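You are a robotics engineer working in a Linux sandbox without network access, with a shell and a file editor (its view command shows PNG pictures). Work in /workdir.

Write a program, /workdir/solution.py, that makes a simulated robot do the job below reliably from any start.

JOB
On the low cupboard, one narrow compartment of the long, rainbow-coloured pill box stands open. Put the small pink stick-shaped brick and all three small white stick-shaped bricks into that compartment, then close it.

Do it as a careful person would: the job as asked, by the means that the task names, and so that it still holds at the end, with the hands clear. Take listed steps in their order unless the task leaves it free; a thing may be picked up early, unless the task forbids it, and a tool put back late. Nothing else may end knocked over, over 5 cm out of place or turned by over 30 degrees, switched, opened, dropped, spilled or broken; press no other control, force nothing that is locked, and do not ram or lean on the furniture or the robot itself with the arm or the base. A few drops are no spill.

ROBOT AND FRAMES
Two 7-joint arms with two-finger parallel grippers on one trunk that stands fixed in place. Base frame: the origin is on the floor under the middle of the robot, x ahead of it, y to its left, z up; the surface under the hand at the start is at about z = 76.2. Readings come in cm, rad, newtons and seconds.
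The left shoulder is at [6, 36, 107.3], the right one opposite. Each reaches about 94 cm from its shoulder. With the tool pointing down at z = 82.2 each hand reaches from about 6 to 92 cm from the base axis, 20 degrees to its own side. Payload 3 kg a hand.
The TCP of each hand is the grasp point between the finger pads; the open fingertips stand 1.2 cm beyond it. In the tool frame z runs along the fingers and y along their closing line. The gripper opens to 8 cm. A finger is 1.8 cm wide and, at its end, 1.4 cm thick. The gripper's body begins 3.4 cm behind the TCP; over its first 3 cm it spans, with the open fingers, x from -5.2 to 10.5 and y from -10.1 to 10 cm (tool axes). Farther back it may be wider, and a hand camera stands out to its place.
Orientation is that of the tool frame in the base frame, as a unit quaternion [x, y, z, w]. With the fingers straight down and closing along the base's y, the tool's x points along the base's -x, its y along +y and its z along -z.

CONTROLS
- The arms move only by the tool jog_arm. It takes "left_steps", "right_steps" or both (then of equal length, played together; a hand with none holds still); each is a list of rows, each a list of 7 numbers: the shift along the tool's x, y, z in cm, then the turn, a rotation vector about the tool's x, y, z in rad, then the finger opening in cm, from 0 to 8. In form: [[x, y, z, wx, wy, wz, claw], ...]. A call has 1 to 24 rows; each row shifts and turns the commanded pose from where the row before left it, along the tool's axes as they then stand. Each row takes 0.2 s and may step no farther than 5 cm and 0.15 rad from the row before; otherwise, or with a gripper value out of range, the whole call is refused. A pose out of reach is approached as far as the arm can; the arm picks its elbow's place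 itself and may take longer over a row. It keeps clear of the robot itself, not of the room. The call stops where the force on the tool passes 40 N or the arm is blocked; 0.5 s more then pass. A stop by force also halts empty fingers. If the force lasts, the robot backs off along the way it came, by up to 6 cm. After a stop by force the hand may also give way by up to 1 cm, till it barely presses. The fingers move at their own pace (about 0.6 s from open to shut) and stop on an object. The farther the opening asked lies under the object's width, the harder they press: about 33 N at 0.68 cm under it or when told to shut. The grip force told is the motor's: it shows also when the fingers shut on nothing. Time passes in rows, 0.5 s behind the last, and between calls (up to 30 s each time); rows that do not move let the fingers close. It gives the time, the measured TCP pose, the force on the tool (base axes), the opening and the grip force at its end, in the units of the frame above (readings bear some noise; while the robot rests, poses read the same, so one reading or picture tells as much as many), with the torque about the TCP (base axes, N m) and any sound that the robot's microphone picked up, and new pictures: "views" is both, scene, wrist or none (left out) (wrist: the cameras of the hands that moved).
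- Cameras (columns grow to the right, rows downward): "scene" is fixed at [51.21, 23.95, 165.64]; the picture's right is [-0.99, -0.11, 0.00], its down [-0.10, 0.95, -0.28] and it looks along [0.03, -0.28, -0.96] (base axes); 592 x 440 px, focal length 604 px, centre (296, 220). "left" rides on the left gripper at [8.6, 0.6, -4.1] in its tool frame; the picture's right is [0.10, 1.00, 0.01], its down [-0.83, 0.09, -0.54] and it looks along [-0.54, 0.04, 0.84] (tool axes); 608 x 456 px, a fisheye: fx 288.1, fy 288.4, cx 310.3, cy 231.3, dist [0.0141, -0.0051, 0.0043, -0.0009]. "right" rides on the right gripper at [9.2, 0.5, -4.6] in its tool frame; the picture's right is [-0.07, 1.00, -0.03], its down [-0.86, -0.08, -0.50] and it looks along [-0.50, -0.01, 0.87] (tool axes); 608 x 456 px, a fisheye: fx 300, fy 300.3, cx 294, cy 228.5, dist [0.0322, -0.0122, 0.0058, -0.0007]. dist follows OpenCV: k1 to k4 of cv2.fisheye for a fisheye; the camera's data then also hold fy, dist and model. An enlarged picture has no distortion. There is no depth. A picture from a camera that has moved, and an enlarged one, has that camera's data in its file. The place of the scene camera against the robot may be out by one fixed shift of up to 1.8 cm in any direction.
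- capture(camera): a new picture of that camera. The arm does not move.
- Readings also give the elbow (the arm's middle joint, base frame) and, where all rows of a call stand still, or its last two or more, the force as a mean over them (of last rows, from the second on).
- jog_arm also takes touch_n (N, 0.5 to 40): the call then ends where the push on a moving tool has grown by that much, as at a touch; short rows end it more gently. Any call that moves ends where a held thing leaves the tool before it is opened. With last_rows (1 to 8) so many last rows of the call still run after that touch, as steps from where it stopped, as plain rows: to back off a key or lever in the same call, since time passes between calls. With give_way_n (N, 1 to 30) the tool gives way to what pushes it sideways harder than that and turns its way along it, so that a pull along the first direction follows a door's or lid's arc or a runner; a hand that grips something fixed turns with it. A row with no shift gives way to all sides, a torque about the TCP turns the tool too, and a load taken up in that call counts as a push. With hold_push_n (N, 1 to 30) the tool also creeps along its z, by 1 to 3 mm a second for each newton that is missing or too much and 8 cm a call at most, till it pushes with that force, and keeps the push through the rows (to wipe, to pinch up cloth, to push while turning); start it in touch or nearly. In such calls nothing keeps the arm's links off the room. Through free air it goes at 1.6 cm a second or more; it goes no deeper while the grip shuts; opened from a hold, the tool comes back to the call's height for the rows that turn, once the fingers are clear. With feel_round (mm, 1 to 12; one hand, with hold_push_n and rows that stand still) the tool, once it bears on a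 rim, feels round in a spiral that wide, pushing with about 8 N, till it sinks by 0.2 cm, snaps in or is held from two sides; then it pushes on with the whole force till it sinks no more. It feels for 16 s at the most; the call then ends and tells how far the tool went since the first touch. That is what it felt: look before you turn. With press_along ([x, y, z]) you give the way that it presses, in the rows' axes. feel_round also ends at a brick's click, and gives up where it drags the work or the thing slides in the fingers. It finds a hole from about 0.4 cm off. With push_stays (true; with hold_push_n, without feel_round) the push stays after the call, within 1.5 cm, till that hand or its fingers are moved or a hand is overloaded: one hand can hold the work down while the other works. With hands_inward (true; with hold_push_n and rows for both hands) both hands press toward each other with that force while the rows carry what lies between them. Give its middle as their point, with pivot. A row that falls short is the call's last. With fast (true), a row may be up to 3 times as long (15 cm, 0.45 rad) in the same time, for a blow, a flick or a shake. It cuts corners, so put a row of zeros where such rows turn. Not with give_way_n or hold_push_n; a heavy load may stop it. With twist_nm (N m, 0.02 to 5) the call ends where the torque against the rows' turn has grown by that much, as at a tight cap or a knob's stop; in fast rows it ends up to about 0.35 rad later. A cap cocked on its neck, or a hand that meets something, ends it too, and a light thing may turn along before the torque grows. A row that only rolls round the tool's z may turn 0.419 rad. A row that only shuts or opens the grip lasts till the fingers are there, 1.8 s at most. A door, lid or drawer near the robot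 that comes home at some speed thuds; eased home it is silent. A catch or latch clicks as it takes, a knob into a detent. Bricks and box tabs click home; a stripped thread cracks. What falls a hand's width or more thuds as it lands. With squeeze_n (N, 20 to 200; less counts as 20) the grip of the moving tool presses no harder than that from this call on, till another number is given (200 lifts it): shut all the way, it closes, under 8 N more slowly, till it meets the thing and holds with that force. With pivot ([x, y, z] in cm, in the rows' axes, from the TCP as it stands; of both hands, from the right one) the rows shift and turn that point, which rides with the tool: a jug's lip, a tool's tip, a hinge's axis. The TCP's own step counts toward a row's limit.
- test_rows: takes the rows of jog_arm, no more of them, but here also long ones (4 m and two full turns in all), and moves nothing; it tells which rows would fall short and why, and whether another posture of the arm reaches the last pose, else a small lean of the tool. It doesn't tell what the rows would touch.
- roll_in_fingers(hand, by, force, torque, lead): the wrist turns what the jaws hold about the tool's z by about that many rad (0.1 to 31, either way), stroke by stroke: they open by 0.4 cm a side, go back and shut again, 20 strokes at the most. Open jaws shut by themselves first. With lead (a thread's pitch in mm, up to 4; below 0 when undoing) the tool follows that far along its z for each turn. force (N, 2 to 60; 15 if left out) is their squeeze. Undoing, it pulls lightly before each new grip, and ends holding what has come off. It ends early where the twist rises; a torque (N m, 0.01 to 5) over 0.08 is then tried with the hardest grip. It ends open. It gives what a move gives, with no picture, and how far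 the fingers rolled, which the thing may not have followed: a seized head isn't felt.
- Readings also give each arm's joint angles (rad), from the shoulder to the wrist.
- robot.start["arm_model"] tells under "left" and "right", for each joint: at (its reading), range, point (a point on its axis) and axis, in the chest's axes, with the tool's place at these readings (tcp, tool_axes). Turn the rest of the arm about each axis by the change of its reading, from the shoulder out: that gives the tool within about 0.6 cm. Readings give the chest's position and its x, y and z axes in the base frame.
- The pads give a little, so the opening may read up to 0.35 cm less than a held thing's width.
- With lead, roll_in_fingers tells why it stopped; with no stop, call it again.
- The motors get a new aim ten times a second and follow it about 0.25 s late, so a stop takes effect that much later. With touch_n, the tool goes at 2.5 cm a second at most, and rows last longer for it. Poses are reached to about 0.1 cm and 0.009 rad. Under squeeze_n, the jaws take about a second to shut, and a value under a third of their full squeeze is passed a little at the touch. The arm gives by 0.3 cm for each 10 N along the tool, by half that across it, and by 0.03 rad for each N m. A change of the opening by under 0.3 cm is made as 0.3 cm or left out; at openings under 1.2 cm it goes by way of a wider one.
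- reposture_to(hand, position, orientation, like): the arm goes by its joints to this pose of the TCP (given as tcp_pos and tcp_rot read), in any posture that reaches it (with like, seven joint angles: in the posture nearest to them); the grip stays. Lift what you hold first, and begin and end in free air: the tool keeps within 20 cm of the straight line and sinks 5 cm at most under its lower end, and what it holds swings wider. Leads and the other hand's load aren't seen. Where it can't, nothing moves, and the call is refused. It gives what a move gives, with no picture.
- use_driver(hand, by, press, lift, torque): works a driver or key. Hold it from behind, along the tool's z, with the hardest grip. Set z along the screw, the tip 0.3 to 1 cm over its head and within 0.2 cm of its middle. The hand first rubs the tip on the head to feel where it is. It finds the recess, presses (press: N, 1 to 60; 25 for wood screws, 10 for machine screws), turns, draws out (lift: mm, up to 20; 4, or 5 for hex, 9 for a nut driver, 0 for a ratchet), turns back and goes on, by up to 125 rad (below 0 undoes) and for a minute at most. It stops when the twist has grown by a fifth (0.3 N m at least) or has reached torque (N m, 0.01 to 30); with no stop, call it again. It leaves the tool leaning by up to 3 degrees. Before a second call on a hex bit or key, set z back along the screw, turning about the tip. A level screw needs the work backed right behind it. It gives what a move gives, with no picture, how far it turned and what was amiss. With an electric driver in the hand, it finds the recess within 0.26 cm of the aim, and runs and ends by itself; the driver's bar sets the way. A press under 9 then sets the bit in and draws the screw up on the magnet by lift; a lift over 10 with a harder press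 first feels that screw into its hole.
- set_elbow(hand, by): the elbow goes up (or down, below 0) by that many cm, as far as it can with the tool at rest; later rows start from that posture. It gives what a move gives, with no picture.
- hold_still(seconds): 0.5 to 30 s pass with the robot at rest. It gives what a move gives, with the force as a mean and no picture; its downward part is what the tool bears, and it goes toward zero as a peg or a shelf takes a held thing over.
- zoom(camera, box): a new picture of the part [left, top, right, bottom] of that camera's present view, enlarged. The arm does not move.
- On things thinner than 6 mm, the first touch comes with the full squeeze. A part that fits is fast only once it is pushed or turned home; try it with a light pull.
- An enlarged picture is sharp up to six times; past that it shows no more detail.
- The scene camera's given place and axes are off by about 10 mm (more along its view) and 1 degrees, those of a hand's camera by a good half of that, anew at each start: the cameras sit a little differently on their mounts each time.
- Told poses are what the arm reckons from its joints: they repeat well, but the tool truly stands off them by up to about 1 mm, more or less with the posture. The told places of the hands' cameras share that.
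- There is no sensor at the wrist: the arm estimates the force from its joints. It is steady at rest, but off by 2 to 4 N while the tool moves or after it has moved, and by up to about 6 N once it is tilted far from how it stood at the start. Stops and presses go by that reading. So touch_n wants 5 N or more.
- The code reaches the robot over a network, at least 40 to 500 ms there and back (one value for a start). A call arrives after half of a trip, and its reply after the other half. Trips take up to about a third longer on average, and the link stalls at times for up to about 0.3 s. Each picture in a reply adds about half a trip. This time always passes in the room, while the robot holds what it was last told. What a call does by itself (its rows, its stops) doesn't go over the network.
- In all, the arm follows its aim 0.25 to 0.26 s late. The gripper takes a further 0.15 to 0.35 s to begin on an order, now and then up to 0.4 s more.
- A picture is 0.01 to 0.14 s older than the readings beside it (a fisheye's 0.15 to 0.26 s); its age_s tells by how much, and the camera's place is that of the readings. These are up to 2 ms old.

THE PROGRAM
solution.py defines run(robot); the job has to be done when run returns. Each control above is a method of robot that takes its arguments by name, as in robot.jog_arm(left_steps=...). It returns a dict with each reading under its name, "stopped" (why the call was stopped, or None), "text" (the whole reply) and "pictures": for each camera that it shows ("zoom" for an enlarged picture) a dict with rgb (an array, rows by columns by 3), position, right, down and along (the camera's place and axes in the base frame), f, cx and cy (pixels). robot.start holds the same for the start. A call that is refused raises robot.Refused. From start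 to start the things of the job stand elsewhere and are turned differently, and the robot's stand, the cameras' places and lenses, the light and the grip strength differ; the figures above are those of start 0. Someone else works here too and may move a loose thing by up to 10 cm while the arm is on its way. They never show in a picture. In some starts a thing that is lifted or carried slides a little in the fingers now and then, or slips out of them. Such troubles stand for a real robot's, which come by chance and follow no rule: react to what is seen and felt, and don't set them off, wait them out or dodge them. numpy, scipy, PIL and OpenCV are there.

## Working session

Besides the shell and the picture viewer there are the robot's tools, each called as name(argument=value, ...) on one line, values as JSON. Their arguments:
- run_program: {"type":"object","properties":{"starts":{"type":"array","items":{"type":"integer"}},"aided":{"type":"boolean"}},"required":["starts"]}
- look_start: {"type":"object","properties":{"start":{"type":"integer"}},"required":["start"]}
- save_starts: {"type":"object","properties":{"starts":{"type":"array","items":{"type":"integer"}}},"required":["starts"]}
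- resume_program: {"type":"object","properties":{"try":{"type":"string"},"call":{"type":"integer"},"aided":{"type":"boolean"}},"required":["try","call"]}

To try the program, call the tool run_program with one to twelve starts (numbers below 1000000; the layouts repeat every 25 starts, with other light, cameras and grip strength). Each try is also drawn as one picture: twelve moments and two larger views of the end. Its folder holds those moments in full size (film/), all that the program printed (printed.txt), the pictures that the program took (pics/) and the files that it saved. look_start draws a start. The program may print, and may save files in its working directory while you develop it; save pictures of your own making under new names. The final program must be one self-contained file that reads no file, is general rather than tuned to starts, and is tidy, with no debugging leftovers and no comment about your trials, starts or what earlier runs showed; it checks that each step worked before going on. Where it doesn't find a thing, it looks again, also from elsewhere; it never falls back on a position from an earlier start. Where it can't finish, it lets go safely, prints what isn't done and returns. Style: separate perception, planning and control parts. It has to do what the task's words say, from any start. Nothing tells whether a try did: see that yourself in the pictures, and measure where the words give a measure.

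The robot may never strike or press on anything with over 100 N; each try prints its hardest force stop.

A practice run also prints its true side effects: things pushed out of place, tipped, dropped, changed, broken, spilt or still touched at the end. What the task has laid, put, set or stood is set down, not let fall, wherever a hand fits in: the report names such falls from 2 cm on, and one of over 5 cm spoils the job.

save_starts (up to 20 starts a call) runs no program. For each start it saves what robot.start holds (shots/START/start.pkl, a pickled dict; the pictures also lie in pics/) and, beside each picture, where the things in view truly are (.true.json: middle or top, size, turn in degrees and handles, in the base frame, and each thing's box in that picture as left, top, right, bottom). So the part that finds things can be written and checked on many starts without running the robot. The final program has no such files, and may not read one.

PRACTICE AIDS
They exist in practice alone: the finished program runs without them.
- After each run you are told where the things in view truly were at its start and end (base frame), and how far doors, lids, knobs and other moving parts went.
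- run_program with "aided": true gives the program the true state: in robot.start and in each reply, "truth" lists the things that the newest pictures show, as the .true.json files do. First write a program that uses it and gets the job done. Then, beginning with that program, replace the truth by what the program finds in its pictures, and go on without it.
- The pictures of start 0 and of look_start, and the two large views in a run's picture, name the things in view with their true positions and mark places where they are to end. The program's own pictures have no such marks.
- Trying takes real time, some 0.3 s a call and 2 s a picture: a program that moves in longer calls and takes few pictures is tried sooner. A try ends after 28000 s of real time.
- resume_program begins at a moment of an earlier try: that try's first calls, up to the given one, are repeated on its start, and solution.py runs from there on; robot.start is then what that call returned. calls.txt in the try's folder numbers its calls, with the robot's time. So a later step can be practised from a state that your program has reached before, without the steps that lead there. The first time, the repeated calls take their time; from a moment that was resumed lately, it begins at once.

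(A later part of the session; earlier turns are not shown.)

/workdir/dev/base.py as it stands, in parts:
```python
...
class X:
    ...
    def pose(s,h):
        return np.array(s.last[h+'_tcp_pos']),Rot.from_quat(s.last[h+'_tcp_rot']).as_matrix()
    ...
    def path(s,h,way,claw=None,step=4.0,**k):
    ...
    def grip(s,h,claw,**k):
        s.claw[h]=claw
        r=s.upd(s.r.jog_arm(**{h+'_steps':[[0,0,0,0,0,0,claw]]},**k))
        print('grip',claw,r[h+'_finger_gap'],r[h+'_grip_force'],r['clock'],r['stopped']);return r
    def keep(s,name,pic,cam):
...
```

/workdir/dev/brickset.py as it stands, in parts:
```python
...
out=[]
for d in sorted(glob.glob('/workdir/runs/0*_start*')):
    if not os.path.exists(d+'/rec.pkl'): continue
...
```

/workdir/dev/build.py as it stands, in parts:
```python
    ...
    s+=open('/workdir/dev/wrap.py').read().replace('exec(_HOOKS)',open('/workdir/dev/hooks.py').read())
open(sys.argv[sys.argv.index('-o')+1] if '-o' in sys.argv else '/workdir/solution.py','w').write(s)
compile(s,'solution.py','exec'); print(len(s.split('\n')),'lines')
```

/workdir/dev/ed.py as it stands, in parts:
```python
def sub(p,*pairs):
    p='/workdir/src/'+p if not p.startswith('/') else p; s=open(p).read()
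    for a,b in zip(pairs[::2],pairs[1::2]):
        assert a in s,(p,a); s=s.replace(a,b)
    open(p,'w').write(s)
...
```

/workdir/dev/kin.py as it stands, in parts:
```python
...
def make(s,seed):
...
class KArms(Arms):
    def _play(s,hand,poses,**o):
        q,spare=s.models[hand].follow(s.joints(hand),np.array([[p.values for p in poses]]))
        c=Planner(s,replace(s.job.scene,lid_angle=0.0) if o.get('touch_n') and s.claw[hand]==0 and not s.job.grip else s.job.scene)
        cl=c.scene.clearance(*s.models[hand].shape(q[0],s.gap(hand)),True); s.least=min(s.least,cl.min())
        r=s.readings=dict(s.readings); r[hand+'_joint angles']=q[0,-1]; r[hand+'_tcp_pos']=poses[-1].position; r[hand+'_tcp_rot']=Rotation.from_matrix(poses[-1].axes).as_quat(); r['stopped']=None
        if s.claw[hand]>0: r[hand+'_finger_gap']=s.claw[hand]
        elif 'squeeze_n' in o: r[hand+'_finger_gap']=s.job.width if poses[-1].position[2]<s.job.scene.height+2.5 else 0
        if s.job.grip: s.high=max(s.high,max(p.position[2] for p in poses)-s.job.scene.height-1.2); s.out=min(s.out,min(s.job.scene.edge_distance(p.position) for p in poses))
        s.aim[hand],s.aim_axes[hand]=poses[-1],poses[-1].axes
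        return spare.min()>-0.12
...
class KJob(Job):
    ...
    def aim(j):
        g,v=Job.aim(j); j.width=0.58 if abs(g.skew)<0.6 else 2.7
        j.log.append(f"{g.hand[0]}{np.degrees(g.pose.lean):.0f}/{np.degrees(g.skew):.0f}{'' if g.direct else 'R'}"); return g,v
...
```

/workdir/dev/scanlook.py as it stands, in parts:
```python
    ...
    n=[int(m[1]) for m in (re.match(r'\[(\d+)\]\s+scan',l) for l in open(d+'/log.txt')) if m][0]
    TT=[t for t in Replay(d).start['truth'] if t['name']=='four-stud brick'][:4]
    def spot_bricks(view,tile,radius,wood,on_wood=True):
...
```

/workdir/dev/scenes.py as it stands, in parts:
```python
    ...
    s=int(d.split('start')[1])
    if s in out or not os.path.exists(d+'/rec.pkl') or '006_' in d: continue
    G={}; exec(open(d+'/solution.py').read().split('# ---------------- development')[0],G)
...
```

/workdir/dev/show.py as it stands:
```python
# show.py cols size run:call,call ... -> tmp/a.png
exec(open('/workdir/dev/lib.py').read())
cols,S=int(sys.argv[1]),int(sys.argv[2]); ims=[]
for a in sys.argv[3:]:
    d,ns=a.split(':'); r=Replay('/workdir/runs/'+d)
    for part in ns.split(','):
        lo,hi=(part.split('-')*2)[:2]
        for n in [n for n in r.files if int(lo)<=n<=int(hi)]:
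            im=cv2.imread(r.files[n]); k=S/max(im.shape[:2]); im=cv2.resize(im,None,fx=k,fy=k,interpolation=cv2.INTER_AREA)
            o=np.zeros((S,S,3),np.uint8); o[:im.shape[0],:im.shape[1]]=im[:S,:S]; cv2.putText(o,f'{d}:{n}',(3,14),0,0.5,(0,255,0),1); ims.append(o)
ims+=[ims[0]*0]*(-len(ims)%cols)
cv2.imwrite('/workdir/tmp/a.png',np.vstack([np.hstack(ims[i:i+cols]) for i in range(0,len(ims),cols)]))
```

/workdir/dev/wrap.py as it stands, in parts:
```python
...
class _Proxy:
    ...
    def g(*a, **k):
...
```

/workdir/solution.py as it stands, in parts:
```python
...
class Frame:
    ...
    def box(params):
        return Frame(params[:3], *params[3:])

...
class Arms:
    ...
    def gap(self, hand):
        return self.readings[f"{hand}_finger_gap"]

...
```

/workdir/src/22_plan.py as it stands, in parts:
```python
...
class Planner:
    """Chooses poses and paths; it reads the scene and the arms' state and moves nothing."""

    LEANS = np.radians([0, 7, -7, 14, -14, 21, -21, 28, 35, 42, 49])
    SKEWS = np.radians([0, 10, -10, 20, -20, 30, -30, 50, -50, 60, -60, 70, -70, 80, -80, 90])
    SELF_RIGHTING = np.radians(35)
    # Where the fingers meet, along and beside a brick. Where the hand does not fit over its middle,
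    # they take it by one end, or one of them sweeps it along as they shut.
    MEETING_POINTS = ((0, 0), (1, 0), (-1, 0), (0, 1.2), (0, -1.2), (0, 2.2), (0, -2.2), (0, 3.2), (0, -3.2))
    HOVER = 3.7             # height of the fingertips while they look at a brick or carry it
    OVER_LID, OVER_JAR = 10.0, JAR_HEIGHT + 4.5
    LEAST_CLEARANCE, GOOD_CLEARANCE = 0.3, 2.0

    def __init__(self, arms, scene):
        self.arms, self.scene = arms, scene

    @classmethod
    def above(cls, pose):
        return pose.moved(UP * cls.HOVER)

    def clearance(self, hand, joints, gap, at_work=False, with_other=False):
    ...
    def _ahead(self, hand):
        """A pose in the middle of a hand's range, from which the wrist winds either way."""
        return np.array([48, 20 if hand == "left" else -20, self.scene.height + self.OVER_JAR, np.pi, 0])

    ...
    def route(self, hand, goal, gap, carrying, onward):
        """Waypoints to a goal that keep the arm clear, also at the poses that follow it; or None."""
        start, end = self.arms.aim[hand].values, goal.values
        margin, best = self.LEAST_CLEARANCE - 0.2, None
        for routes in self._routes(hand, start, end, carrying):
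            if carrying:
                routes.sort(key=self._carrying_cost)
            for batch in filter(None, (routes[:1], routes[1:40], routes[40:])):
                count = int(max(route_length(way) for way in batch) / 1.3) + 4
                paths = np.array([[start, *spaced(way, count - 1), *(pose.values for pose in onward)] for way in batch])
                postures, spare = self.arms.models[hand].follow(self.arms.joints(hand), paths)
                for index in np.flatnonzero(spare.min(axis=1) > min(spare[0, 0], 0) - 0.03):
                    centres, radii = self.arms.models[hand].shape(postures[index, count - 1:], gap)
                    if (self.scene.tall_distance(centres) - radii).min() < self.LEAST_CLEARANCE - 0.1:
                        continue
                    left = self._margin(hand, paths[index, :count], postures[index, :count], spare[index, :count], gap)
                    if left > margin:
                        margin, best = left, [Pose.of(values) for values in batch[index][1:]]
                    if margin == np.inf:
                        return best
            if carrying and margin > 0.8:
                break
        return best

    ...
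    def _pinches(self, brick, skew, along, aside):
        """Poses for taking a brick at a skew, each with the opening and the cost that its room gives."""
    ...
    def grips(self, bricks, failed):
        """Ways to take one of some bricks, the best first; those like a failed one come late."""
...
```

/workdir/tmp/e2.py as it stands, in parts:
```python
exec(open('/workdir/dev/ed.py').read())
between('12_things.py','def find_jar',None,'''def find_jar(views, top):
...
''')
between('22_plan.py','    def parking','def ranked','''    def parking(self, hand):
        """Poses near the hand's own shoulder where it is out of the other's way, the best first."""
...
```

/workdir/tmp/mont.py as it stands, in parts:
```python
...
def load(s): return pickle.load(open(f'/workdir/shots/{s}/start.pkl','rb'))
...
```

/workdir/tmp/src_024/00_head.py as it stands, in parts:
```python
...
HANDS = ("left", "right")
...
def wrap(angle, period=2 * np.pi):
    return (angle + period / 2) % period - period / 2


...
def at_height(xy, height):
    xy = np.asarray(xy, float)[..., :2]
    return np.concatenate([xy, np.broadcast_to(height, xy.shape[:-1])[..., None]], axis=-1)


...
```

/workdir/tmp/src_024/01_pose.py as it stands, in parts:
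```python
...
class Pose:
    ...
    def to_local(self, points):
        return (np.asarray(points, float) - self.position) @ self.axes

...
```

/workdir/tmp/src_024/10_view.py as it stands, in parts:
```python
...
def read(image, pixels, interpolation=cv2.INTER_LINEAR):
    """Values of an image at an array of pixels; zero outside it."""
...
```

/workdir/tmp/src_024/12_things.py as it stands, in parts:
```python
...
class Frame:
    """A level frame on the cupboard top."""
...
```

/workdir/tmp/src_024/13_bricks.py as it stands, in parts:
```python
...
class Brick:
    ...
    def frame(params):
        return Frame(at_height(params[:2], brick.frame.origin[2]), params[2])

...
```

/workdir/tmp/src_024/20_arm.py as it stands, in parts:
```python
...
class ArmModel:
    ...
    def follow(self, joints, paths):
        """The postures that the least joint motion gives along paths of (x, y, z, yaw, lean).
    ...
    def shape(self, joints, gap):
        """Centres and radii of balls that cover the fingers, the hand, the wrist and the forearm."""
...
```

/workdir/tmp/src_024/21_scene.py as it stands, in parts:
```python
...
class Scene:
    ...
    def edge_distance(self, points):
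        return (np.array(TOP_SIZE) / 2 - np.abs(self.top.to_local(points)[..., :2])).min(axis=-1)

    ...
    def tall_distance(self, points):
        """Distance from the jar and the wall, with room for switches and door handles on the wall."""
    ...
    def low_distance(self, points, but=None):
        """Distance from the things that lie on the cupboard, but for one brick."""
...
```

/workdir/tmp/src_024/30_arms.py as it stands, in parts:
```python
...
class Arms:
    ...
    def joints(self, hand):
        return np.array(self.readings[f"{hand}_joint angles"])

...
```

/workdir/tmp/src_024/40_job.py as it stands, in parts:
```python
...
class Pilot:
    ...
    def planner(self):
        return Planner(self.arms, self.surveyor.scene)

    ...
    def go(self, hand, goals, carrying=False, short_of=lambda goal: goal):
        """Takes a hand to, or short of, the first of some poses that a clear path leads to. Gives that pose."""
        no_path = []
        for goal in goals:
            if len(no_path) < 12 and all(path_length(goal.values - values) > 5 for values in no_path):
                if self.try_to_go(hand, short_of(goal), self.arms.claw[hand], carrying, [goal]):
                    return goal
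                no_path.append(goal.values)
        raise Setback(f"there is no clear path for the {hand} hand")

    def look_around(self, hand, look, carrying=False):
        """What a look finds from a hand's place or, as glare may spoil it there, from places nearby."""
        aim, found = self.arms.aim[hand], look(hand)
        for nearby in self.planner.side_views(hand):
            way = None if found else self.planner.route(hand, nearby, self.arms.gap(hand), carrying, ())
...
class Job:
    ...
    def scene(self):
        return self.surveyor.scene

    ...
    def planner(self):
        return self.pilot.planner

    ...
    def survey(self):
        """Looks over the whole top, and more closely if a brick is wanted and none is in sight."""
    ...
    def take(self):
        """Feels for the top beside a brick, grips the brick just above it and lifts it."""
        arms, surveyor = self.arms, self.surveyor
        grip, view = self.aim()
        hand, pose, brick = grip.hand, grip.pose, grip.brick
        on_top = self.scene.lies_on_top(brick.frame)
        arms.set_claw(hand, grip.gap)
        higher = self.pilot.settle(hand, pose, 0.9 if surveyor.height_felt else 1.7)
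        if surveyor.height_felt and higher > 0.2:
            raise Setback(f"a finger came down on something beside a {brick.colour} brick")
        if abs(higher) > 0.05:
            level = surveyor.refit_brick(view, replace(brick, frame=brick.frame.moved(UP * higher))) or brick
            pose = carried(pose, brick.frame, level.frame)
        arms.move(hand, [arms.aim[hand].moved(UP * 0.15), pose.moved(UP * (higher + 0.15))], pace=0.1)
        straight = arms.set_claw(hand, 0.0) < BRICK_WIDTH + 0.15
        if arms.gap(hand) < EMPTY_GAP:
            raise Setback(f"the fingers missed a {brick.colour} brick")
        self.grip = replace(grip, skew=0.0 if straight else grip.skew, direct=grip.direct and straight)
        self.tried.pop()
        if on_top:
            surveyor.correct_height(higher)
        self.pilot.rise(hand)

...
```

```bash
cd /workdir && cat > tmp/g.py <<'E'
import sys; A=sys.argv[1:]; sys.argv=sys.argv[:1]
exec(open('/workdir/dev/kin.py').read())
C=pickle.load(open('/workdir/tmp/env_0.pkl','rb'))+pickle.load(open('/workdir/tmp/env_1.pkl','rb'))
names=['fing']*8+['edge']*26+['body']*7+['housing']*4+['cam']*2+['bracket']+['handle']*2+['link']*4+['wf','w','w4','w8','f6','f12','f18','f24','f31','elbow']
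for k in map(int,A):
    s,i,o,yaw=C[k]; j=KJob(s,0); j.survey(); sc=j.scene; nb=sc.bricks[i]=Brick(sc.bricks[i].colour,Frame(o,yaw)); P=j.planner; R=[]
    for (al,asd),sk in itertools.product(P.MEETING_POINTS,P.SKEWS):
        if al and abs(sk)>0.6: continue
        poses,gaps,rc=zip(*P._pinches(nb,sk,al,asd))
        if min(gaps)>8: continue
        for hand in HANDS:
            goals=np.array([p.values for p in poses]); st=j.arms.aim[hand].values; ah=np.tile(P._ahead(hand),(len(goals),1)); sh=np.linspace(0,1,7)[1:,None]
            paths=np.concatenate([st+(ah-st)[:,None]*sh,ah[:,None]+(goals-ah)[:,None]*sh,goals[:,None],goals[:,None]],axis=1)
            q,sp=j.arms.models[hand].follow(j.arms.joints(hand),paths); ok=np.flatnonzero(sp[:,-1]>0)
            if not len(ok): continue
            cl=P.clearance(hand,q[ok,-1],max(gaps),True); b=ok[cl.argmax()]; c,r=j.arms.models[hand].shape(q[[b],-1],max(gaps)); t=(sc.tall_distance(c)-r)[0]; l=np.where(np.arange(len(r))<8,9,sc.low_distance(c)+.4-r)[0]
            R.append((round(float(cl.max()),2),hand[0],al,asd,round(np.degrees(sk)),round(np.degrees(poses[b].lean)),round(np.degrees(wrap(poses[b].yaw-sc.top.yaw))),names[t.argmin()],round(float(t.min()),1),names[l.argmin()],round(float(l.min()),1)))
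    print(k,'L',s,'at',sc.top.to_local(o)[:2],'jar',sc.top.to_local(sc.jar)[:2],'byaw',round(np.degrees(wrap(yaw-sc.top.yaw,np.pi))),sorted(R)[::-1][:2])
E
export OMP_NUM_THREADS=1 OPENBLAS_NUM_THREADS=1; (python tmp/g.py 0 27 40 41 50 2 4 & python tmp/g.py 6 12 14 17 21 45 46 44; wait) | tr -d "'"
```

```text
0 L 0 at [ -2.19 -28.63] jar [ -9.64 -28.55] byaw 20 [(0.16, r, 0, 2.2, -10, 49, -150, cam, 0.2, housing, 0.8), (0.12, r, 0, -2.2, 50, 49, 150, cam, 0.1, edge, 1.4)]
27 L 20 at [ -3.96 -28.76] jar [ -3.84 -36.2 ] byaw -40 [(0.2, r, 0, 2.2, 10, 49, -50, fing, 0.2, body, 3.4), (0.15, r, 0, -2.2, 80, 49, -120, cam, 0.2, body, 3.3)]
40 L 11 at [ -5.96 -21.59] jar [ -4.69 -29.07] byaw -13 [(0.29, r, 0, -2.2, -80, 49, -113, fing, 0.3, edge, 2.5), (0.06, r, 0, -2.2, 90, 49, -103, cam, 0.1, edge, 2.6)]
41 L 11 at [ -4.39 -21.81] jar [ -4.69 -29.07] byaw -32 [(-0.05, r, 0, -2.2, 90, 49, -122, cam, -0.1, housing, 2.1), (-0.28, r, 0, -2.2, -80, 49, -132, fing, -0.3, housing, 1.8)]
50 L 23 at [-16.56 -30.59] jar [-12.96 -36.34] byaw 41 [(-0.48, r, 0, -2.2, -50, 49, -89, cam, -0.5, edge, 3.7), (-0.78, r, 0, -2.2, -60, 49, -79, cam, -0.8, edge, 3.9)]
2 L 0 at [18.39 -2.46] jar [ -9.64 -28.55] byaw -70 [(-0.11, r, 0, 2.2, -50, -21, 160, housing, 0.1, cam, -0.1), (-0.11, r, 0, -2.2, 90, -21, -160, housing, 0.1, cam, -0.1)]
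4 L 0 at [17.67 -2.47] jar [ -9.64 -28.55] byaw 80 [(0.15, l, 0, 2.2, -80, -14, 160, housing, 0.2, cam, 1.1), (0.12, l, 0, -2.2, 60, -14, -160, housing, 0.1, cam, 1.1)]
6 L 0 at [17.52 -5.21] jar [ -9.64 -28.55] byaw 62 [(0.23, r, 0, 2.2, 80, -14, 162, housing, 0.2, cam, 1.1), (0.23, l, 0, 2.2, 80, -14, 162, housing, 0.2, cam, 1.1)]
12 L 10 at [ 15.97 -36.87] jar [ -4.78 -33.85] byaw -22 [(0.15, r, 0, -2.2, -30, 0, -172, housing, 0.1, edge, 2.5), (0.09, r, 0, 2.2, -10, 0, 168, w8, 0.1, cam, 3.3)]
14 L 10 at [ 15.04 -39.29] jar [ -4.78 -33.85] byaw -76 [(0.11, r, 0, -2.2, -60, 0, 164, w8, 0.1, edge, 2.9), (0.01, r, 0, 2.2, -70, 0, 174, w8, 0.0, cam, 3.3)]
17 L 10 at [ 16.5  -36.14] jar [ -4.78 -33.85] byaw 28 [(0.06, r, -1, 0, 30, 0, 178, w8, 0.1, edge, 2.7), (0.03, r, -1, 0, 20, 0, -172, w8, 0.0, edge, 2.7)]
21 L 10 at [ 15.74 -38.56] jar [ -4.78 -33.85] byaw 90 [(0.16, r, 0, 0, 90, 0, 180, housing, 0.2, cam, 3.3), (0.15, r, 0, -2.2, 90, 0, 180, housing, 0.2, edge, 2.6)]
45 L 23 at [17.56 10.46] jar [-12.96 -36.34] byaw -85 [(0.22, l, 0, 2.2, -60, -14, 155, edge, 0.2, cam, 1.1), (0.13, l, 0, -2.2, 70, -14, -155, edge, 0.1, cam, 1.2)]
46 L 23 at [18.51  6.53] jar [-12.96 -36.34] byaw 67 [(0.16, l, 0, 2.2, 30, 49, 37, edge, 0.4, edge, 0.7), (0.09, l, 0, -2.2, 70, 49, -3, cam, 0.1, housing, 0.5)]
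44 L 11 at [  6.05 -26.51] jar [ -4.69 -29.07] byaw 23 [(-1.77, r, 0, -2.2, -70, 49, -87, fing, -1.8, edge, 0.7), (-2.63, r, 0, 0, -80, 49, -77, edge, -2.6, edge, 0.7)]
```

```bash
cd /workdir && cat > tmp/g.py <<'E'
import sys; sys.argv=sys.argv[:1]
exec(open('/workdir/dev/kin.py').read())
import re; seen=set(); R=[]
for d in sorted(glob.glob('/workdir/runs/0*_start*')):
    if not os.path.exists(d+'/rec.pkl'): continue
    n=int(d.split('start')[1]); sc=make(n%25,0); rec=pickle.load(open(d+'/rec.pkl','rb')); lows=[]
    for name,k,r in rec:
        if not isinstance(r,dict): continue
        for h in HANDS:
            if h+'_tcp_pos' in r and r[h+'_finger_gap']<3 and r[h+'_grip_force']>5: lows.append(np.array(r[h+'_tcp_pos'][:2]))
        for t in r.get('truth') or []:
            if t['name']=='four-stud brick' and abs(t['size'][0]-2.8)<0.3 and t['centre'][2]<sc.height+0.6:
                p=at_height(t['centre'],sc.height); ds=[np.linalg.norm(p-b.frame.origin) for b in sc.bricks]; key=(n,round(p[0]/2),round(p[1]/2))
                if min(ds)>1.5 and key not in seen:
                    seen.add(key)
                    if all(np.linalg.norm(p[:2]-l)>5 for l in lows) and min(ds)<10.5:
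                        R.append((n,min(ds),np.linalg.norm((p-sc.jar)[:2]),21.5-sc.top.to_local(p)[0],sc.edge_distance(p),sc.low_distance(p[None],sc.bricks[int(np.argmin(ds))])[0],min(np.linalg.norm(p[:2]-[6,y]) for y in(36,-36))))
R=np.array(R); print(len(R))
for i,nm in enumerate('moved jar wall edge low far'.split()): print(nm,np.sort(R[:,i+1]).round(1)[:8],np.sort(R[:,i+1]).round(1)[-5:])
E
python tmp/g.py
```

```text
32
moved [2.5 2.6 2.7 2.8 3.1 3.7 4.4 4.5] [7.9 8.1 8.1 8.4 9.5]
jar [ 9.6 18.8 19.4 21.6 22.8 23.4 24.8 30.3] [49.7 49.7 50.4 50.7 55. ]
wall [15.  20.4 21.  25.8 25.9 28.1 29.2 30.1] [35.1 35.4 35.5 35.7 37.6]
edge [4.9 6.8 7.  7.1 7.4 7.7 7.9 7.9] [14.5 16.6 16.7 19.9 20.5]
low [1.5 1.8 2.2 2.6 3.  3.2 3.7 3.7] [ 9.3 10.8 11.  11.4 12.9]
far [29.8 39.5 42.1 43.2 43.8 45.1 46.4 49.8] [65.1 66.8 67.3 69.5 69.7]
```

```bash
cd /workdir && cat > tmp/e1.py <<'E'
exec(open('/workdir/dev/ed.py').read())
sub('22_plan.py','LEAST_CLEARANCE, GOOD_CLEARANCE = 0.3, 2.0','LEAST_CLEARANCE, GOOD_CLEARANCE = 0.15, 2.0',
'margin, best = self.LEAST_CLEARANCE - 0.2, None','margin, best = self.LEAST_CLEARANCE - 0.05, None',
'.min() < self.LEAST_CLEARANCE - 0.1:','.min() < self.LEAST_CLEARANCE - 0.05:',
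'(0, 2.2), (0, -2.2), (0, 3.2), (0, -3.2))','(0, 2.2), (0, -2.2))')
sub('40_job.py','''        self.grip = replace(grip, skew=0.0 if straight else grip.skew, direct=grip.direct and straight)
''','''        self.grip = replace(grip, gap=min(grip.gap, arms.gap(hand) + 1.4), skew=0.0 if straight else grip.skew,
                            direct=grip.direct and straight)
''')
E
python tmp/e1.py; python dev/build.py && python - <<'E'
s=open('solution.py').read()
a='''        no_path = []
        for grip in self.planner.grips(bricks, self.tried):'''
b='''        no_path = []
        tests = [((0, 2.2), 0, 49), ((1, 0), 0, 49), ((0, 1.2), -50, 49), ((0, 2.2), 80, 49), ((0, -2.2), 90, -14), ((-1, 0), 30, -21), ((0, -1.2), 30, 49), ((0, 2.2), 50, 42)]
        self.k = getattr(self, "k", 0)
        keep = Planner.MEETING_POINTS, Planner.SKEWS, Planner.LEANS
        forced = []
        if self.k < len(tests) and abs(self.scene.box.origin[0] - 51.7) > 1:
            m, sk, le = tests[self.k]; self.k += 1
            Planner.MEETING_POINTS, Planner.SKEWS, Planner.LEANS = (m,), np.radians([sk]), np.radians([le, 0])
            forced = [g for b in bricks[-1:] + bricks[:-1] for g in self.planner.grips([b], []) if g.pose.lean]
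            print("test", m, sk, le, len(forced))
            Planner.MEETING_POINTS, Planner.SKEWS, Planner.LEANS = keep
        for grip in forced or self.planner.grips(bricks, self.tried):'''
assert a in s; open('solution.py','w').write(s.replace(a,b))
E
```

```text
1948 lines
```

run_program(starts=[22,21], aided=true)

```text
start 22: the program ran to its end; ended at 577 s after 249 calls; force stops 0; side effects: none; picture: runs/026_start22/film.png
truly, at the start (base frame, cm): four-stud brick middle [43.7, -4.4, 76.9], turned -167.0 degrees; parts box top [51.7, 15.4, 76.8], turned 92.0 degrees; four-stud brick middle [41.5, 23.0, 76.9], turned -27.0 degrees; four-stud brick middle [66.8, -26.3, 76.9], turned 116.0 degrees; four-stud brick middle [44.8, 9.6, 76.9], turned 85.0 degrees; flip middle [48.3, 15.2, 80.7], turned to 125.0 degrees (shut 0.0, open 125.0); lid middle [38.9, -21.2, 93.3], turned -84.0 degrees; kitchen scale tare button middle [39.9, 31.7, 78.5], slid to -0.0 (shut 0.0, open 0.2); kitchen scale middle [49.0, 36.4, 77.5], turned -95.0 degrees; square brick middle [63.1, -17.0, 77.3], turned 79.0 degrees; flip middle [51.5, 23.2, 79.0], turned to -0.0 degrees (shut 0.0, open 125.0); three-stud brick middle [65.9, -17.4, 77.3], turned 75.0 degrees; six-stud brick middle [68.2, -17.6, 77.3], turned 90.0 degrees; sorting tray middle [66.0, -14.4, 77.7], turned 85.0 degrees; flip middle [51.6, 20.6, 79.0], turned to -0.0 degrees (shut 0.0, open 125.0); four-stud brick middle [63.9, -11.2, 77.3], turned 81.0 degrees
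truly, at the end (base frame, cm): parts box top [51.7, 15.4, 76.8], turned 92.0 degrees; four-stud brick middle [51.6, 15.5, 77.4], turned -166.0 degrees; four-stud brick middle [51.9, 14.5, 77.9], turned 1.0 degrees; four-stud brick middle [46.6, 15.7, 76.9], turned 86.0 degrees; flip middle [48.3, 15.2, 80.7], turned to 125.0 degrees (shut 0.0, open 125.0); lid middle [38.9, -21.2, 93.3], turned -84.0 degrees; glass storage jar middle [38.9, -21.2, 84.8], turned -84.0 degrees
truly, parts that move: flip turns from 0 (shut) to 125 (open) degrees: 125 at the start, 125 to 125 on the way, 125 at the end; kitchen scale tare button slides from 0 (shut) to 2 (open) mm: -0 at the start, -0 to -0 on the way, -0 at the end; flip turns from 0 (shut) to 125 (open) degrees: -0 at the start, -0 to -0 on the way, -0 at the end; flip turns from 0 (shut) to 125 (open) degrees: -0 at the start, -0 to -0 on the way, -0 at the end; flip turns from 0 (shut) to 125 (open) degrees: 125 at the start, 125 to 125 on the way, 125 at the end; flip turns from 0 (shut) to 125 (open) degrees: -0 at the start, -0 to -0 on the way, -0 at the end; flip turns from 0 (shut) to 125 (open) degrees: -0 at the start, -0 to -0 on the way, -0 at the end; flip turns from 0 (shut) to 125 (open) degrees: -0 at the start, -0 to -0 on the way, -0 at the end
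Looking again: a white brick is not where it was seen
Looking again: a white brick is not where it was seen
Looking again: a white brick is not where it was seen
Looking again: a white brick is not where it was seen
Looking again: a white brick is not where it was seen
Looking again: a white brick is not where it was seen
Not done: a white brick is not in the compartment; the lid is not shut.

start 21: the program ran to its end; ended at 474 s after 237 calls; force stops 0; side effects: none; picture: runs/026_start21/film.png
truly, at the start (base frame, cm): four-stud brick middle [60.0, 1.3, 76.6], turned -84.0 degrees; parts box top [68.8, 9.4, 76.5], turned -77.0 degrees; four-stud brick middle [59.6, 15.1, 76.6], turned -22.0 degrees; four-stud brick middle [57.6, -11.1, 76.6], turned -66.0 degrees; four-stud brick middle [56.0, 2.4, 76.6], turned 87.0 degrees; flip middle [72.2, 10.2, 80.4], turned to 125.0 degrees (shut 0.0, open 125.0); lid middle [52.1, -33.0, 93.1], turned -125.0 degrees; kitchen scale tare button middle [50.3, 24.2, 78.3], slid to -0.0 (shut 0.0, open 0.2); kitchen scale middle [59.1, 29.2, 77.2], turned -93.0 degrees; glass storage jar middle [52.1, -33.0, 84.5], turned -125.0 degrees; flip middle [67.0, 17.0, 78.8], turned to -0.0 degrees (shut 0.0, open 125.0); flip middle [67.6, 14.5, 78.8], turned to -0.0 degrees (shut 0.0, open 125.0); flip middle [68.2, 11.9, 78.8], turned to -0.0 degrees (shut 0.0, open 125.0); four-stud brick middle [75.9, -17.7, 77.0], turned 83.0 degrees; square brick middle [75.4, -23.5, 77.0], turned 81.0 degrees; flip middle [70.5, 1.8, 78.8], turned to -0.0 degrees (shut 0.0, open 125.0)
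truly, at the end (base frame, cm): four-stud brick middle [68.8, 10.3, 77.0], turned 14.0 degrees; parts box top [68.8, 9.4, 76.5], turned -77.0 degrees; four-stud brick middle [68.6, 8.7, 77.0], turned 4.0 degrees; four-stud brick middle [68.8, 8.8, 77.6], turned 14.0 degrees; four-stud brick middle [68.8, 9.5, 77.1], turned -168.0 degrees; flip middle [68.7, 9.4, 78.8], turned to -0.0 degrees (shut 0.0, open 125.0); lid middle [52.1, -33.0, 93.1], turned -125.0 degrees; glass storage jar middle [52.1, -33.0, 84.5], turned -125.0 degrees
truly, parts that move: flip turns from 0 (shut) to 125 (open) degrees: 125 at the start, -0 to 125 on the way, -0 at the end; kitchen scale tare button slides from 0 (shut) to 2 (open) mm: -0 at the start, -0 to -0 on the way, -0 at the end; flip turns from 0 (shut) to 125 (open) degrees: -0 at the start, -0 to -0 on the way, -0 at the end; flip turns from 0 (shut) to 125 (open) degrees: -0 at the start, -0 to -0 on the way, -0 at the end; flip turns from 0 (shut) to 125 (open) degrees: -0 at the start, -0 to -0 on the way, -0 at the end; flip turns from 0 (shut) to 125 (open) degrees: -0 at the start, -0 to -0 on the way, -0 at the end; flip turns from 0 (shut) to 125 (open) degrees: -0 at the start, -0 to -0 on the way, -0 at the end; flip turns from 0 (shut) to 125 (open) degrees: -0 at the start, -0 to -0 on the way, -0 at the end
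test (0, 2.2) 0 49 8
test (1, 0) 0 49 8
test (0, 1.2) -50 49 5
test (0, 2.2) 80 49 8
test (0, -2.2) 90 -14 4
test (-1, 0) 30 -21 7
test (0, -1.2) 30 49 5
test (0, 2.2) 50 42 8
The four bricks are in the compartment and its lid is shut.
```

```bash
cd /workdir && grep -E "scan|refit_brick|grips|inspect|> search" runs/026_start22/log.txt | sed 's/  */ /g' | cut -c1-190 | head -60; cat src/13_bricks.py
```

```text
[22] scan [white([41.42 22.85 76.55] 153 q1.00 err[-0.08 -0.15] 0), white([ 67.03 -26.23 76.55] 117 q0.99 err[0.23 0.07] 1), pink([43.71 -4.32 76.55] 14 q0.99 err[0.01 0.08] 1), white([44.69
[22] grips [G(left P([43.71 -4.32 77.78] 194 0) gap1.6 skew=0 direct=True), G(left P([43.71 -4.32 77.78] 14 0) gap1.6 skew=0 direct=True)]528 (1.6s)
[27] refit_brick pink([43.78 -4.3 76.55] 14 q0.99 err[0.08 0.1 ] 1) (0.1s)
[45] grips [G(left P([44.69 9.4 77.78] 95 0) gap2.0 skew=-10 direct=True), G(left P([44.69 9.4 77.78] 105 0) gap2.4 skew=-20 direct=True)]302 (1.2s)
[48] refit_brick None (0.0s)
[63] scan [white([41.42 22.88 76.55] 153 q1.00 err[-0.08 -0.12] -0), white([46.54 15.5 76.55] 86 q0.99 err[-0.06 -0.2 ] -0), white([ 67.03 -26.19 76.55] 116 q0.99 err[0.23 0.11] 0)] (4.6s)
[63] grips [G(right P([41.42 22.88 77.78] 163 0) gap2.0 skew=-10 direct=True), G(right P([41.42 22.88 77.78] 343 0) gap2.0 skew=-10 direct=True)]152 (1.2s)
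[68] refit_brick white([41.34 23.02 76.55] 153 q1.00 err[-0.16 0.02] 0) (0.1s)
[85] grips [G(right P([ 67.09 -26.23 77.98] 146 -14) gap2.9 skew=-30 direct=True), G(right P([46.54 15.5 78.07] 356 28) gap3.7 skew=90 direct=False)]12 (0.9s)
[89] refit_brick white([ 66.97 -26.48 76.57] 117 q0.99 err[ 0.17 -0.18] 1) (0.1s)
[104] grips [G(right P([46.54 15.5 78.11] 356 28) gap3.7 skew=90 direct=False), G(right P([46.4 15.54 78.12] 346 35) gap3.8 skew=-80 direct=False)]28 (1.8s)
[110] refit_brick None (0.0s)
[127] scan [white([46.57 15.51 76.61] 86 q0.87 err[-0.03 -0.19] -0)] (4.2s)
[127] grips [G(right P([46.21 15.67 78.11] 336 28) gap3.8 skew=-70 direct=False), G(right P([46.08 15.73 78.12] 336 35) gap3.8 skew=-70 direct=False)]49 (2.4s)
[132] refit_brick None (0.0s)
[147] scan [white([46.54 15.49 76.61] 86 q0.75 err[-0.06 -0.21] -0)] (4.5s)
[147] grips [G(right P([46.54 15.49 78.11] 356 28) gap3.7 skew=90 direct=False), G(right P([46.4 15.5 78.12] 356 35) gap3.7 skew=90 direct=False)]93 (3.3s)
[153] refit_brick None (0.0s)
[169] scan [white([46.51 15.52 76.61] 86 q0.63 err[-0.09 -0.18] -0)] (4.7s)
[169] grips [G(right P([46.16 15.68 78.11] 336 28) gap3.8 skew=-70 direct=False), G(right P([46.03 15.74 78.12] 336 35) gap3.8 skew=-70 direct=False)]93 (3.4s)
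[174] refit_brick None (0.0s)
[189] scan [] (4.5s)
[189] > search []
[192] inspect [] (1.4s)
[194] inspect [] (1.4s)
[196] inspect [] (2.4s)
[198] inspect [] (0.3s)
[200] inspect [white([51.82 6.83 79.16] 93 q0.53 err[-0.08 -7.67] -88)] (0.6s)
[200] grips [G(left P([51.86 5.84 80.66] 93 28) gap1.6 skew=0 direct=False), G(left P([51.86 5.94 80.63] 93 21) gap1.6 skew=0 direct=False)]1473 (2.4s)
[203] refit_brick None (0.1s)
[218] scan [] (4.9s)
[218] > search []
[221] inspect [] (1.3s)
[223] inspect [] (1.6s)
[225] inspect [] (2.4s)
[227] inspect [] (0.4s)
[229] inspect [] (0.6s)
[231] inspect [] (1.9s)
[233] inspect [] (1.4s)
[238] inspect [] (1.7s)
[240] inspect [] (3.5s)
[242] inspect [] (1.5s)
[247] inspect [] (1.3s)
# ======================================================================================
# Perception: bricks
# ======================================================================================

@dataclass(frozen=True, eq=False)
class Brick:
    colour: str
    frame: Frame            # origin under its middle, x along its length
    score: float = 1.0


def brick_likeness(rgb, wood):
    """For each wanted colour, how much each pixel has it; and how much it is bare wood."""
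    colour = chroma(rgb)
    tint = colour - wood
    redder, bluer = tint[..., 0], tint[..., 1]
    not_indigo, not_purple = ramp(colour[..., 1], 0.4, 0.2), ramp(colour @ [1, -1], 0.05, 0.25)
    not_red = ramp(bluer - 0.22 * redder, -0.02, 0.12) * ramp(redder, 1.35, 1.1)
    white = ramp(tint @ [-0.6, 0.8], 0.08, 0.26) * ramp(redder, 0.1, 0.0) * ramp(redder, -0.75, -0.6) * not_indigo
    pink = ramp(redder, 0.18, 0.46) * not_red * not_purple
    return {"white": white, "pink": pink}, ramp(woodness(tint), 0.05, 0.4)


def stick_scores(image, cells, yaw, step):
    """How well a stick of the brick's size, at each cell and this heading, stands out in an image."""
    def mean(xs, ys):
        return read(image, cells[:, None] + lattice(xs, ys) @ turned(yaw)[:2, :2].T / step).mean(axis=1)

    half, whole = np.array([0.2, 0.6, 1.05]), np.linspace(-1, 1, 5)
    body = np.minimum(mean(half, [-0.07, 0.07]), mean(-half, [-0.07, 0.07]))
    around = np.sort([mean([2.0, 2.4], [0]), mean([-2.0, -2.4], [0]), mean(whole, [1]), mean(whole, [-1])], axis=0)
    return body - 0.3 * around[3] - 0.8 * around[2]


def spot_bricks(view, tile, radius, wood, on_wood=True):
    """Stick-shaped patches of a wanted colour in a square around a frame, and at its height."""
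    centre, reach = tile.origin, radius * np.abs(heading(tile.yaw)).sum() + 2.5
    grid = Grid(centre - reach, centre + reach, 0.1)
    points = at_height(grid.xy, centre[2])
    rgb, seen = grid.picture(view.blurred(0.04, centre), centre[2] + BRICK_HEIGHT / 2)
    colours, bare = brick_likeness(rgb, wood)
    ground = bare if on_wood else np.ones_like(bare)
    possible = seen & (cv2.blur(ground, (31, 31)) > 0.25) & (np.abs(tile.to_local(points)) < radius).all(axis=2)
    rim = np.concatenate([lattice(np.linspace(-2, 2, 9), [-1, 1], [0]), lattice([-2, 2], [-0.5, 0, 0.5], [0])])
    bricks, yaws = [], np.radians(np.arange(0, 180, 10))
    for colour, image in colours.items():
        if on_wood:     # fills the hollow of an upturned brick; on the lids it would fill the lettering
            image = cv2.morphologyEx(image * seen, cv2.MORPH_CLOSE, np.ones((5, 5), np.uint8))
        places = points[possible & (image > 0.4)]
        if not len(places):
            continue
        image = cv2.GaussianBlur(image, (0, 0), 1.0)
        scores = np.array([stick_scores(image, grid.cells(places), yaw, grid.step) for yaw in yaws])
        score, best_yaw = scores.max(axis=0), yaws[scores.argmax(axis=0)]
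        while score.max() > 0.45:
            frame = Frame(places[score.argmax()], best_yaw[score.argmax()])
            if read(ground * seen, grid.cells(frame.to_base(rim))).mean() > 0.35:
                bricks.append(Brick(colour, frame, float(score.max())))
            score[(np.abs(frame.to_local(places)) < [1.85, 0.8, 1]).all(axis=1)] = 0
    return bricks


def fit_brick(view, brick, wood):
    """Fits a lying brick's outline in a close-up. Its score falls by the share that does not fit.

    A side in the shade takes on the wood's tint, so outlines with and without each side are tried.
    """
    image = brick_likeness(view.blurred(0.025, brick.frame.origin).rgb, wood)[0][brick.colour] * view.usable
    x, y, eye = BRICK_LENGTH / 2, BRICK_WIDTH / 2, brick.frame.to_local(view.position)
    flanks = [[(-x + 0.15, side * y), (x - 0.15, side * y)] for side in (-1, 1)]
    ends = [[(side * x, -y + 0.1), (side * x, y - 0.1)] for side in (-1, 1)]
    reaches = np.maximum(np.array([0.45, 0.3, 0.22]) * view.pixels_per_cm(brick.frame.origin), 3.5)

    def frame(params):
        return Frame(at_height(params[:2], brick.frame.origin[2]), params[2])

    def fit(flank_foot, end_foot):
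        edges = [*prism_edges(flanks, (0, 0), flank_foot, BRICK_BODY, eye),
                 *prism_edges(ends, (0, 0), end_foot, BRICK_HEIGHT - 0.05, eye)]
        params, quality = fit_edges(lambda p: view.project(frame(p).to_base(edges)), [image] * 4,
                                    [*brick.frame.origin[:2], brick.frame.yaw], [1, 1, 0.5], reaches, 0.3)
        return Brick(brick.colour, frame(params), brick.score * (quality - 0.08 * (flank_foot + end_foot)))

    return max((fit(*feet) for feet in lattice([0, BRICK_BODY], [0, BRICK_BODY])), key=lambda found: found.score)


def same_place(one, other):
    return np.linalg.norm((one.origin - other.origin)[:2]) < 1.5 and abs(wrap(one.yaw - other.yaw, np.pi)) < 0.3


def distinct(bricks, least_score=0.55):
    """The clear ones among some bricks, the clearest first, without second sightings of the same one."""
    kept = []
    for brick in sorted(bricks, key=lambda found: -found.score):
        if brick.score > least_score and not any(same_place(brick.frame, other.frame) for other in kept):
            kept.append(brick)
    return kept


def bare_wood(view, grid, centre, wood):
    """Where on a grid a view shows the bare cupboard top."""
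    rgb, seen = grid.picture(view.blurred(0.1, centre), centre[2])
    return ((brick_likeness(rgb, wood)[1] > 0.1) & seen).astype(np.uint8)


def free_room(bare, grid, scene):
    """For each cell, the signed distance to the nearest thing on the top other than the job's bricks."""
    points = at_height(grid.xy, scene.height)
    taken = (bare == 0) & (scene.edge_distance(points) > 1)
    for brick in scene.bricks:
        taken &= (np.abs(brick.frame.to_local(points)) > [2.1, 1.1, 9]).any(axis=2)
    taken = cv2.morphologyEx(taken.astype(np.uint8), cv2.MORPH_OPEN, np.ones((3, 3), np.uint8))
    outside, inside = (cv2.distanceTransform(part, cv2.DIST_L2, 5) for part in (1 - taken, taken))
    return (outside - inside) * grid.step
```

```bash
cd /workdir && ls && ls src dev && wc -l src/*.py && ls runs 2>/dev/null | tail -20
```

```text
dev
pics
runs
shots
solution.py
src
start0
tmp
dev:
base.py
boxfalse.py
boxh.py
boxmove.py
boxov.py
boxset.py
boxtest.py
boxtune.py
brickset.py
bricktest.py
build.py
casts.py
droptest.py
ed.py
envelope.py
envelope2.py
fing.py
hardset.py
hardtest.py
hooks.py
iktest.py
kdebug.py
kin.py
lib.py
mont.py
montage.py
ortho0.py
ov.py
overtest.py
raisedtest.py
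rel.py
scanlook.py
scantest.py
scenes.py
show.py
t.py
t10.py
t11.py
t12.py
t13.py
t14.py
t15.py
t16.py
t17.py
t18.py
t19.py
t2.py
t3.py
t4.py
t5.py
t6.py
t7.py
t8.py
t9.py
t_cal.py
tints.py
touch.py
wrap.py
wristcheck.py

src:
00_head.py
01_pose.py
10_view.py
11_edges.py
12_things.py
13_bricks.py
20_arm.py
21_scene.py
22_plan.py
30_arms.py
31_survey.py
40_job.py
90_run.py
   85 src/00_head.py
   40 src/01_pose.py
   80 src/10_view.py
   89 src/11_edges.py
  211 src/12_things.py
  116 src/13_bricks.py
  106 src/20_arm.py
   90 src/21_scene.py
  357 src/22_plan.py
  165 src/30_arms.py
  130 src/31_survey.py
  381 src/40_job.py
    4 src/90_run.py
 1854 total
022_start710
023_start710
023_start786
024_start20
024_start21
024_start22
024_start23
024_start24
024_start801
024_start835
024_start857
024_start878
024_start909
025_start20
025_start21
025_start22
025_start23
025_start24
026_start21
026_start22
```

```bash
cd /workdir && python dev/show.py 2 600 026_start22:110,132,153,174; ls -la tmp/a.png
```

```text
-rw-r--r-- 1 agent agent 1734810 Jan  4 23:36 tmp/a.png
```

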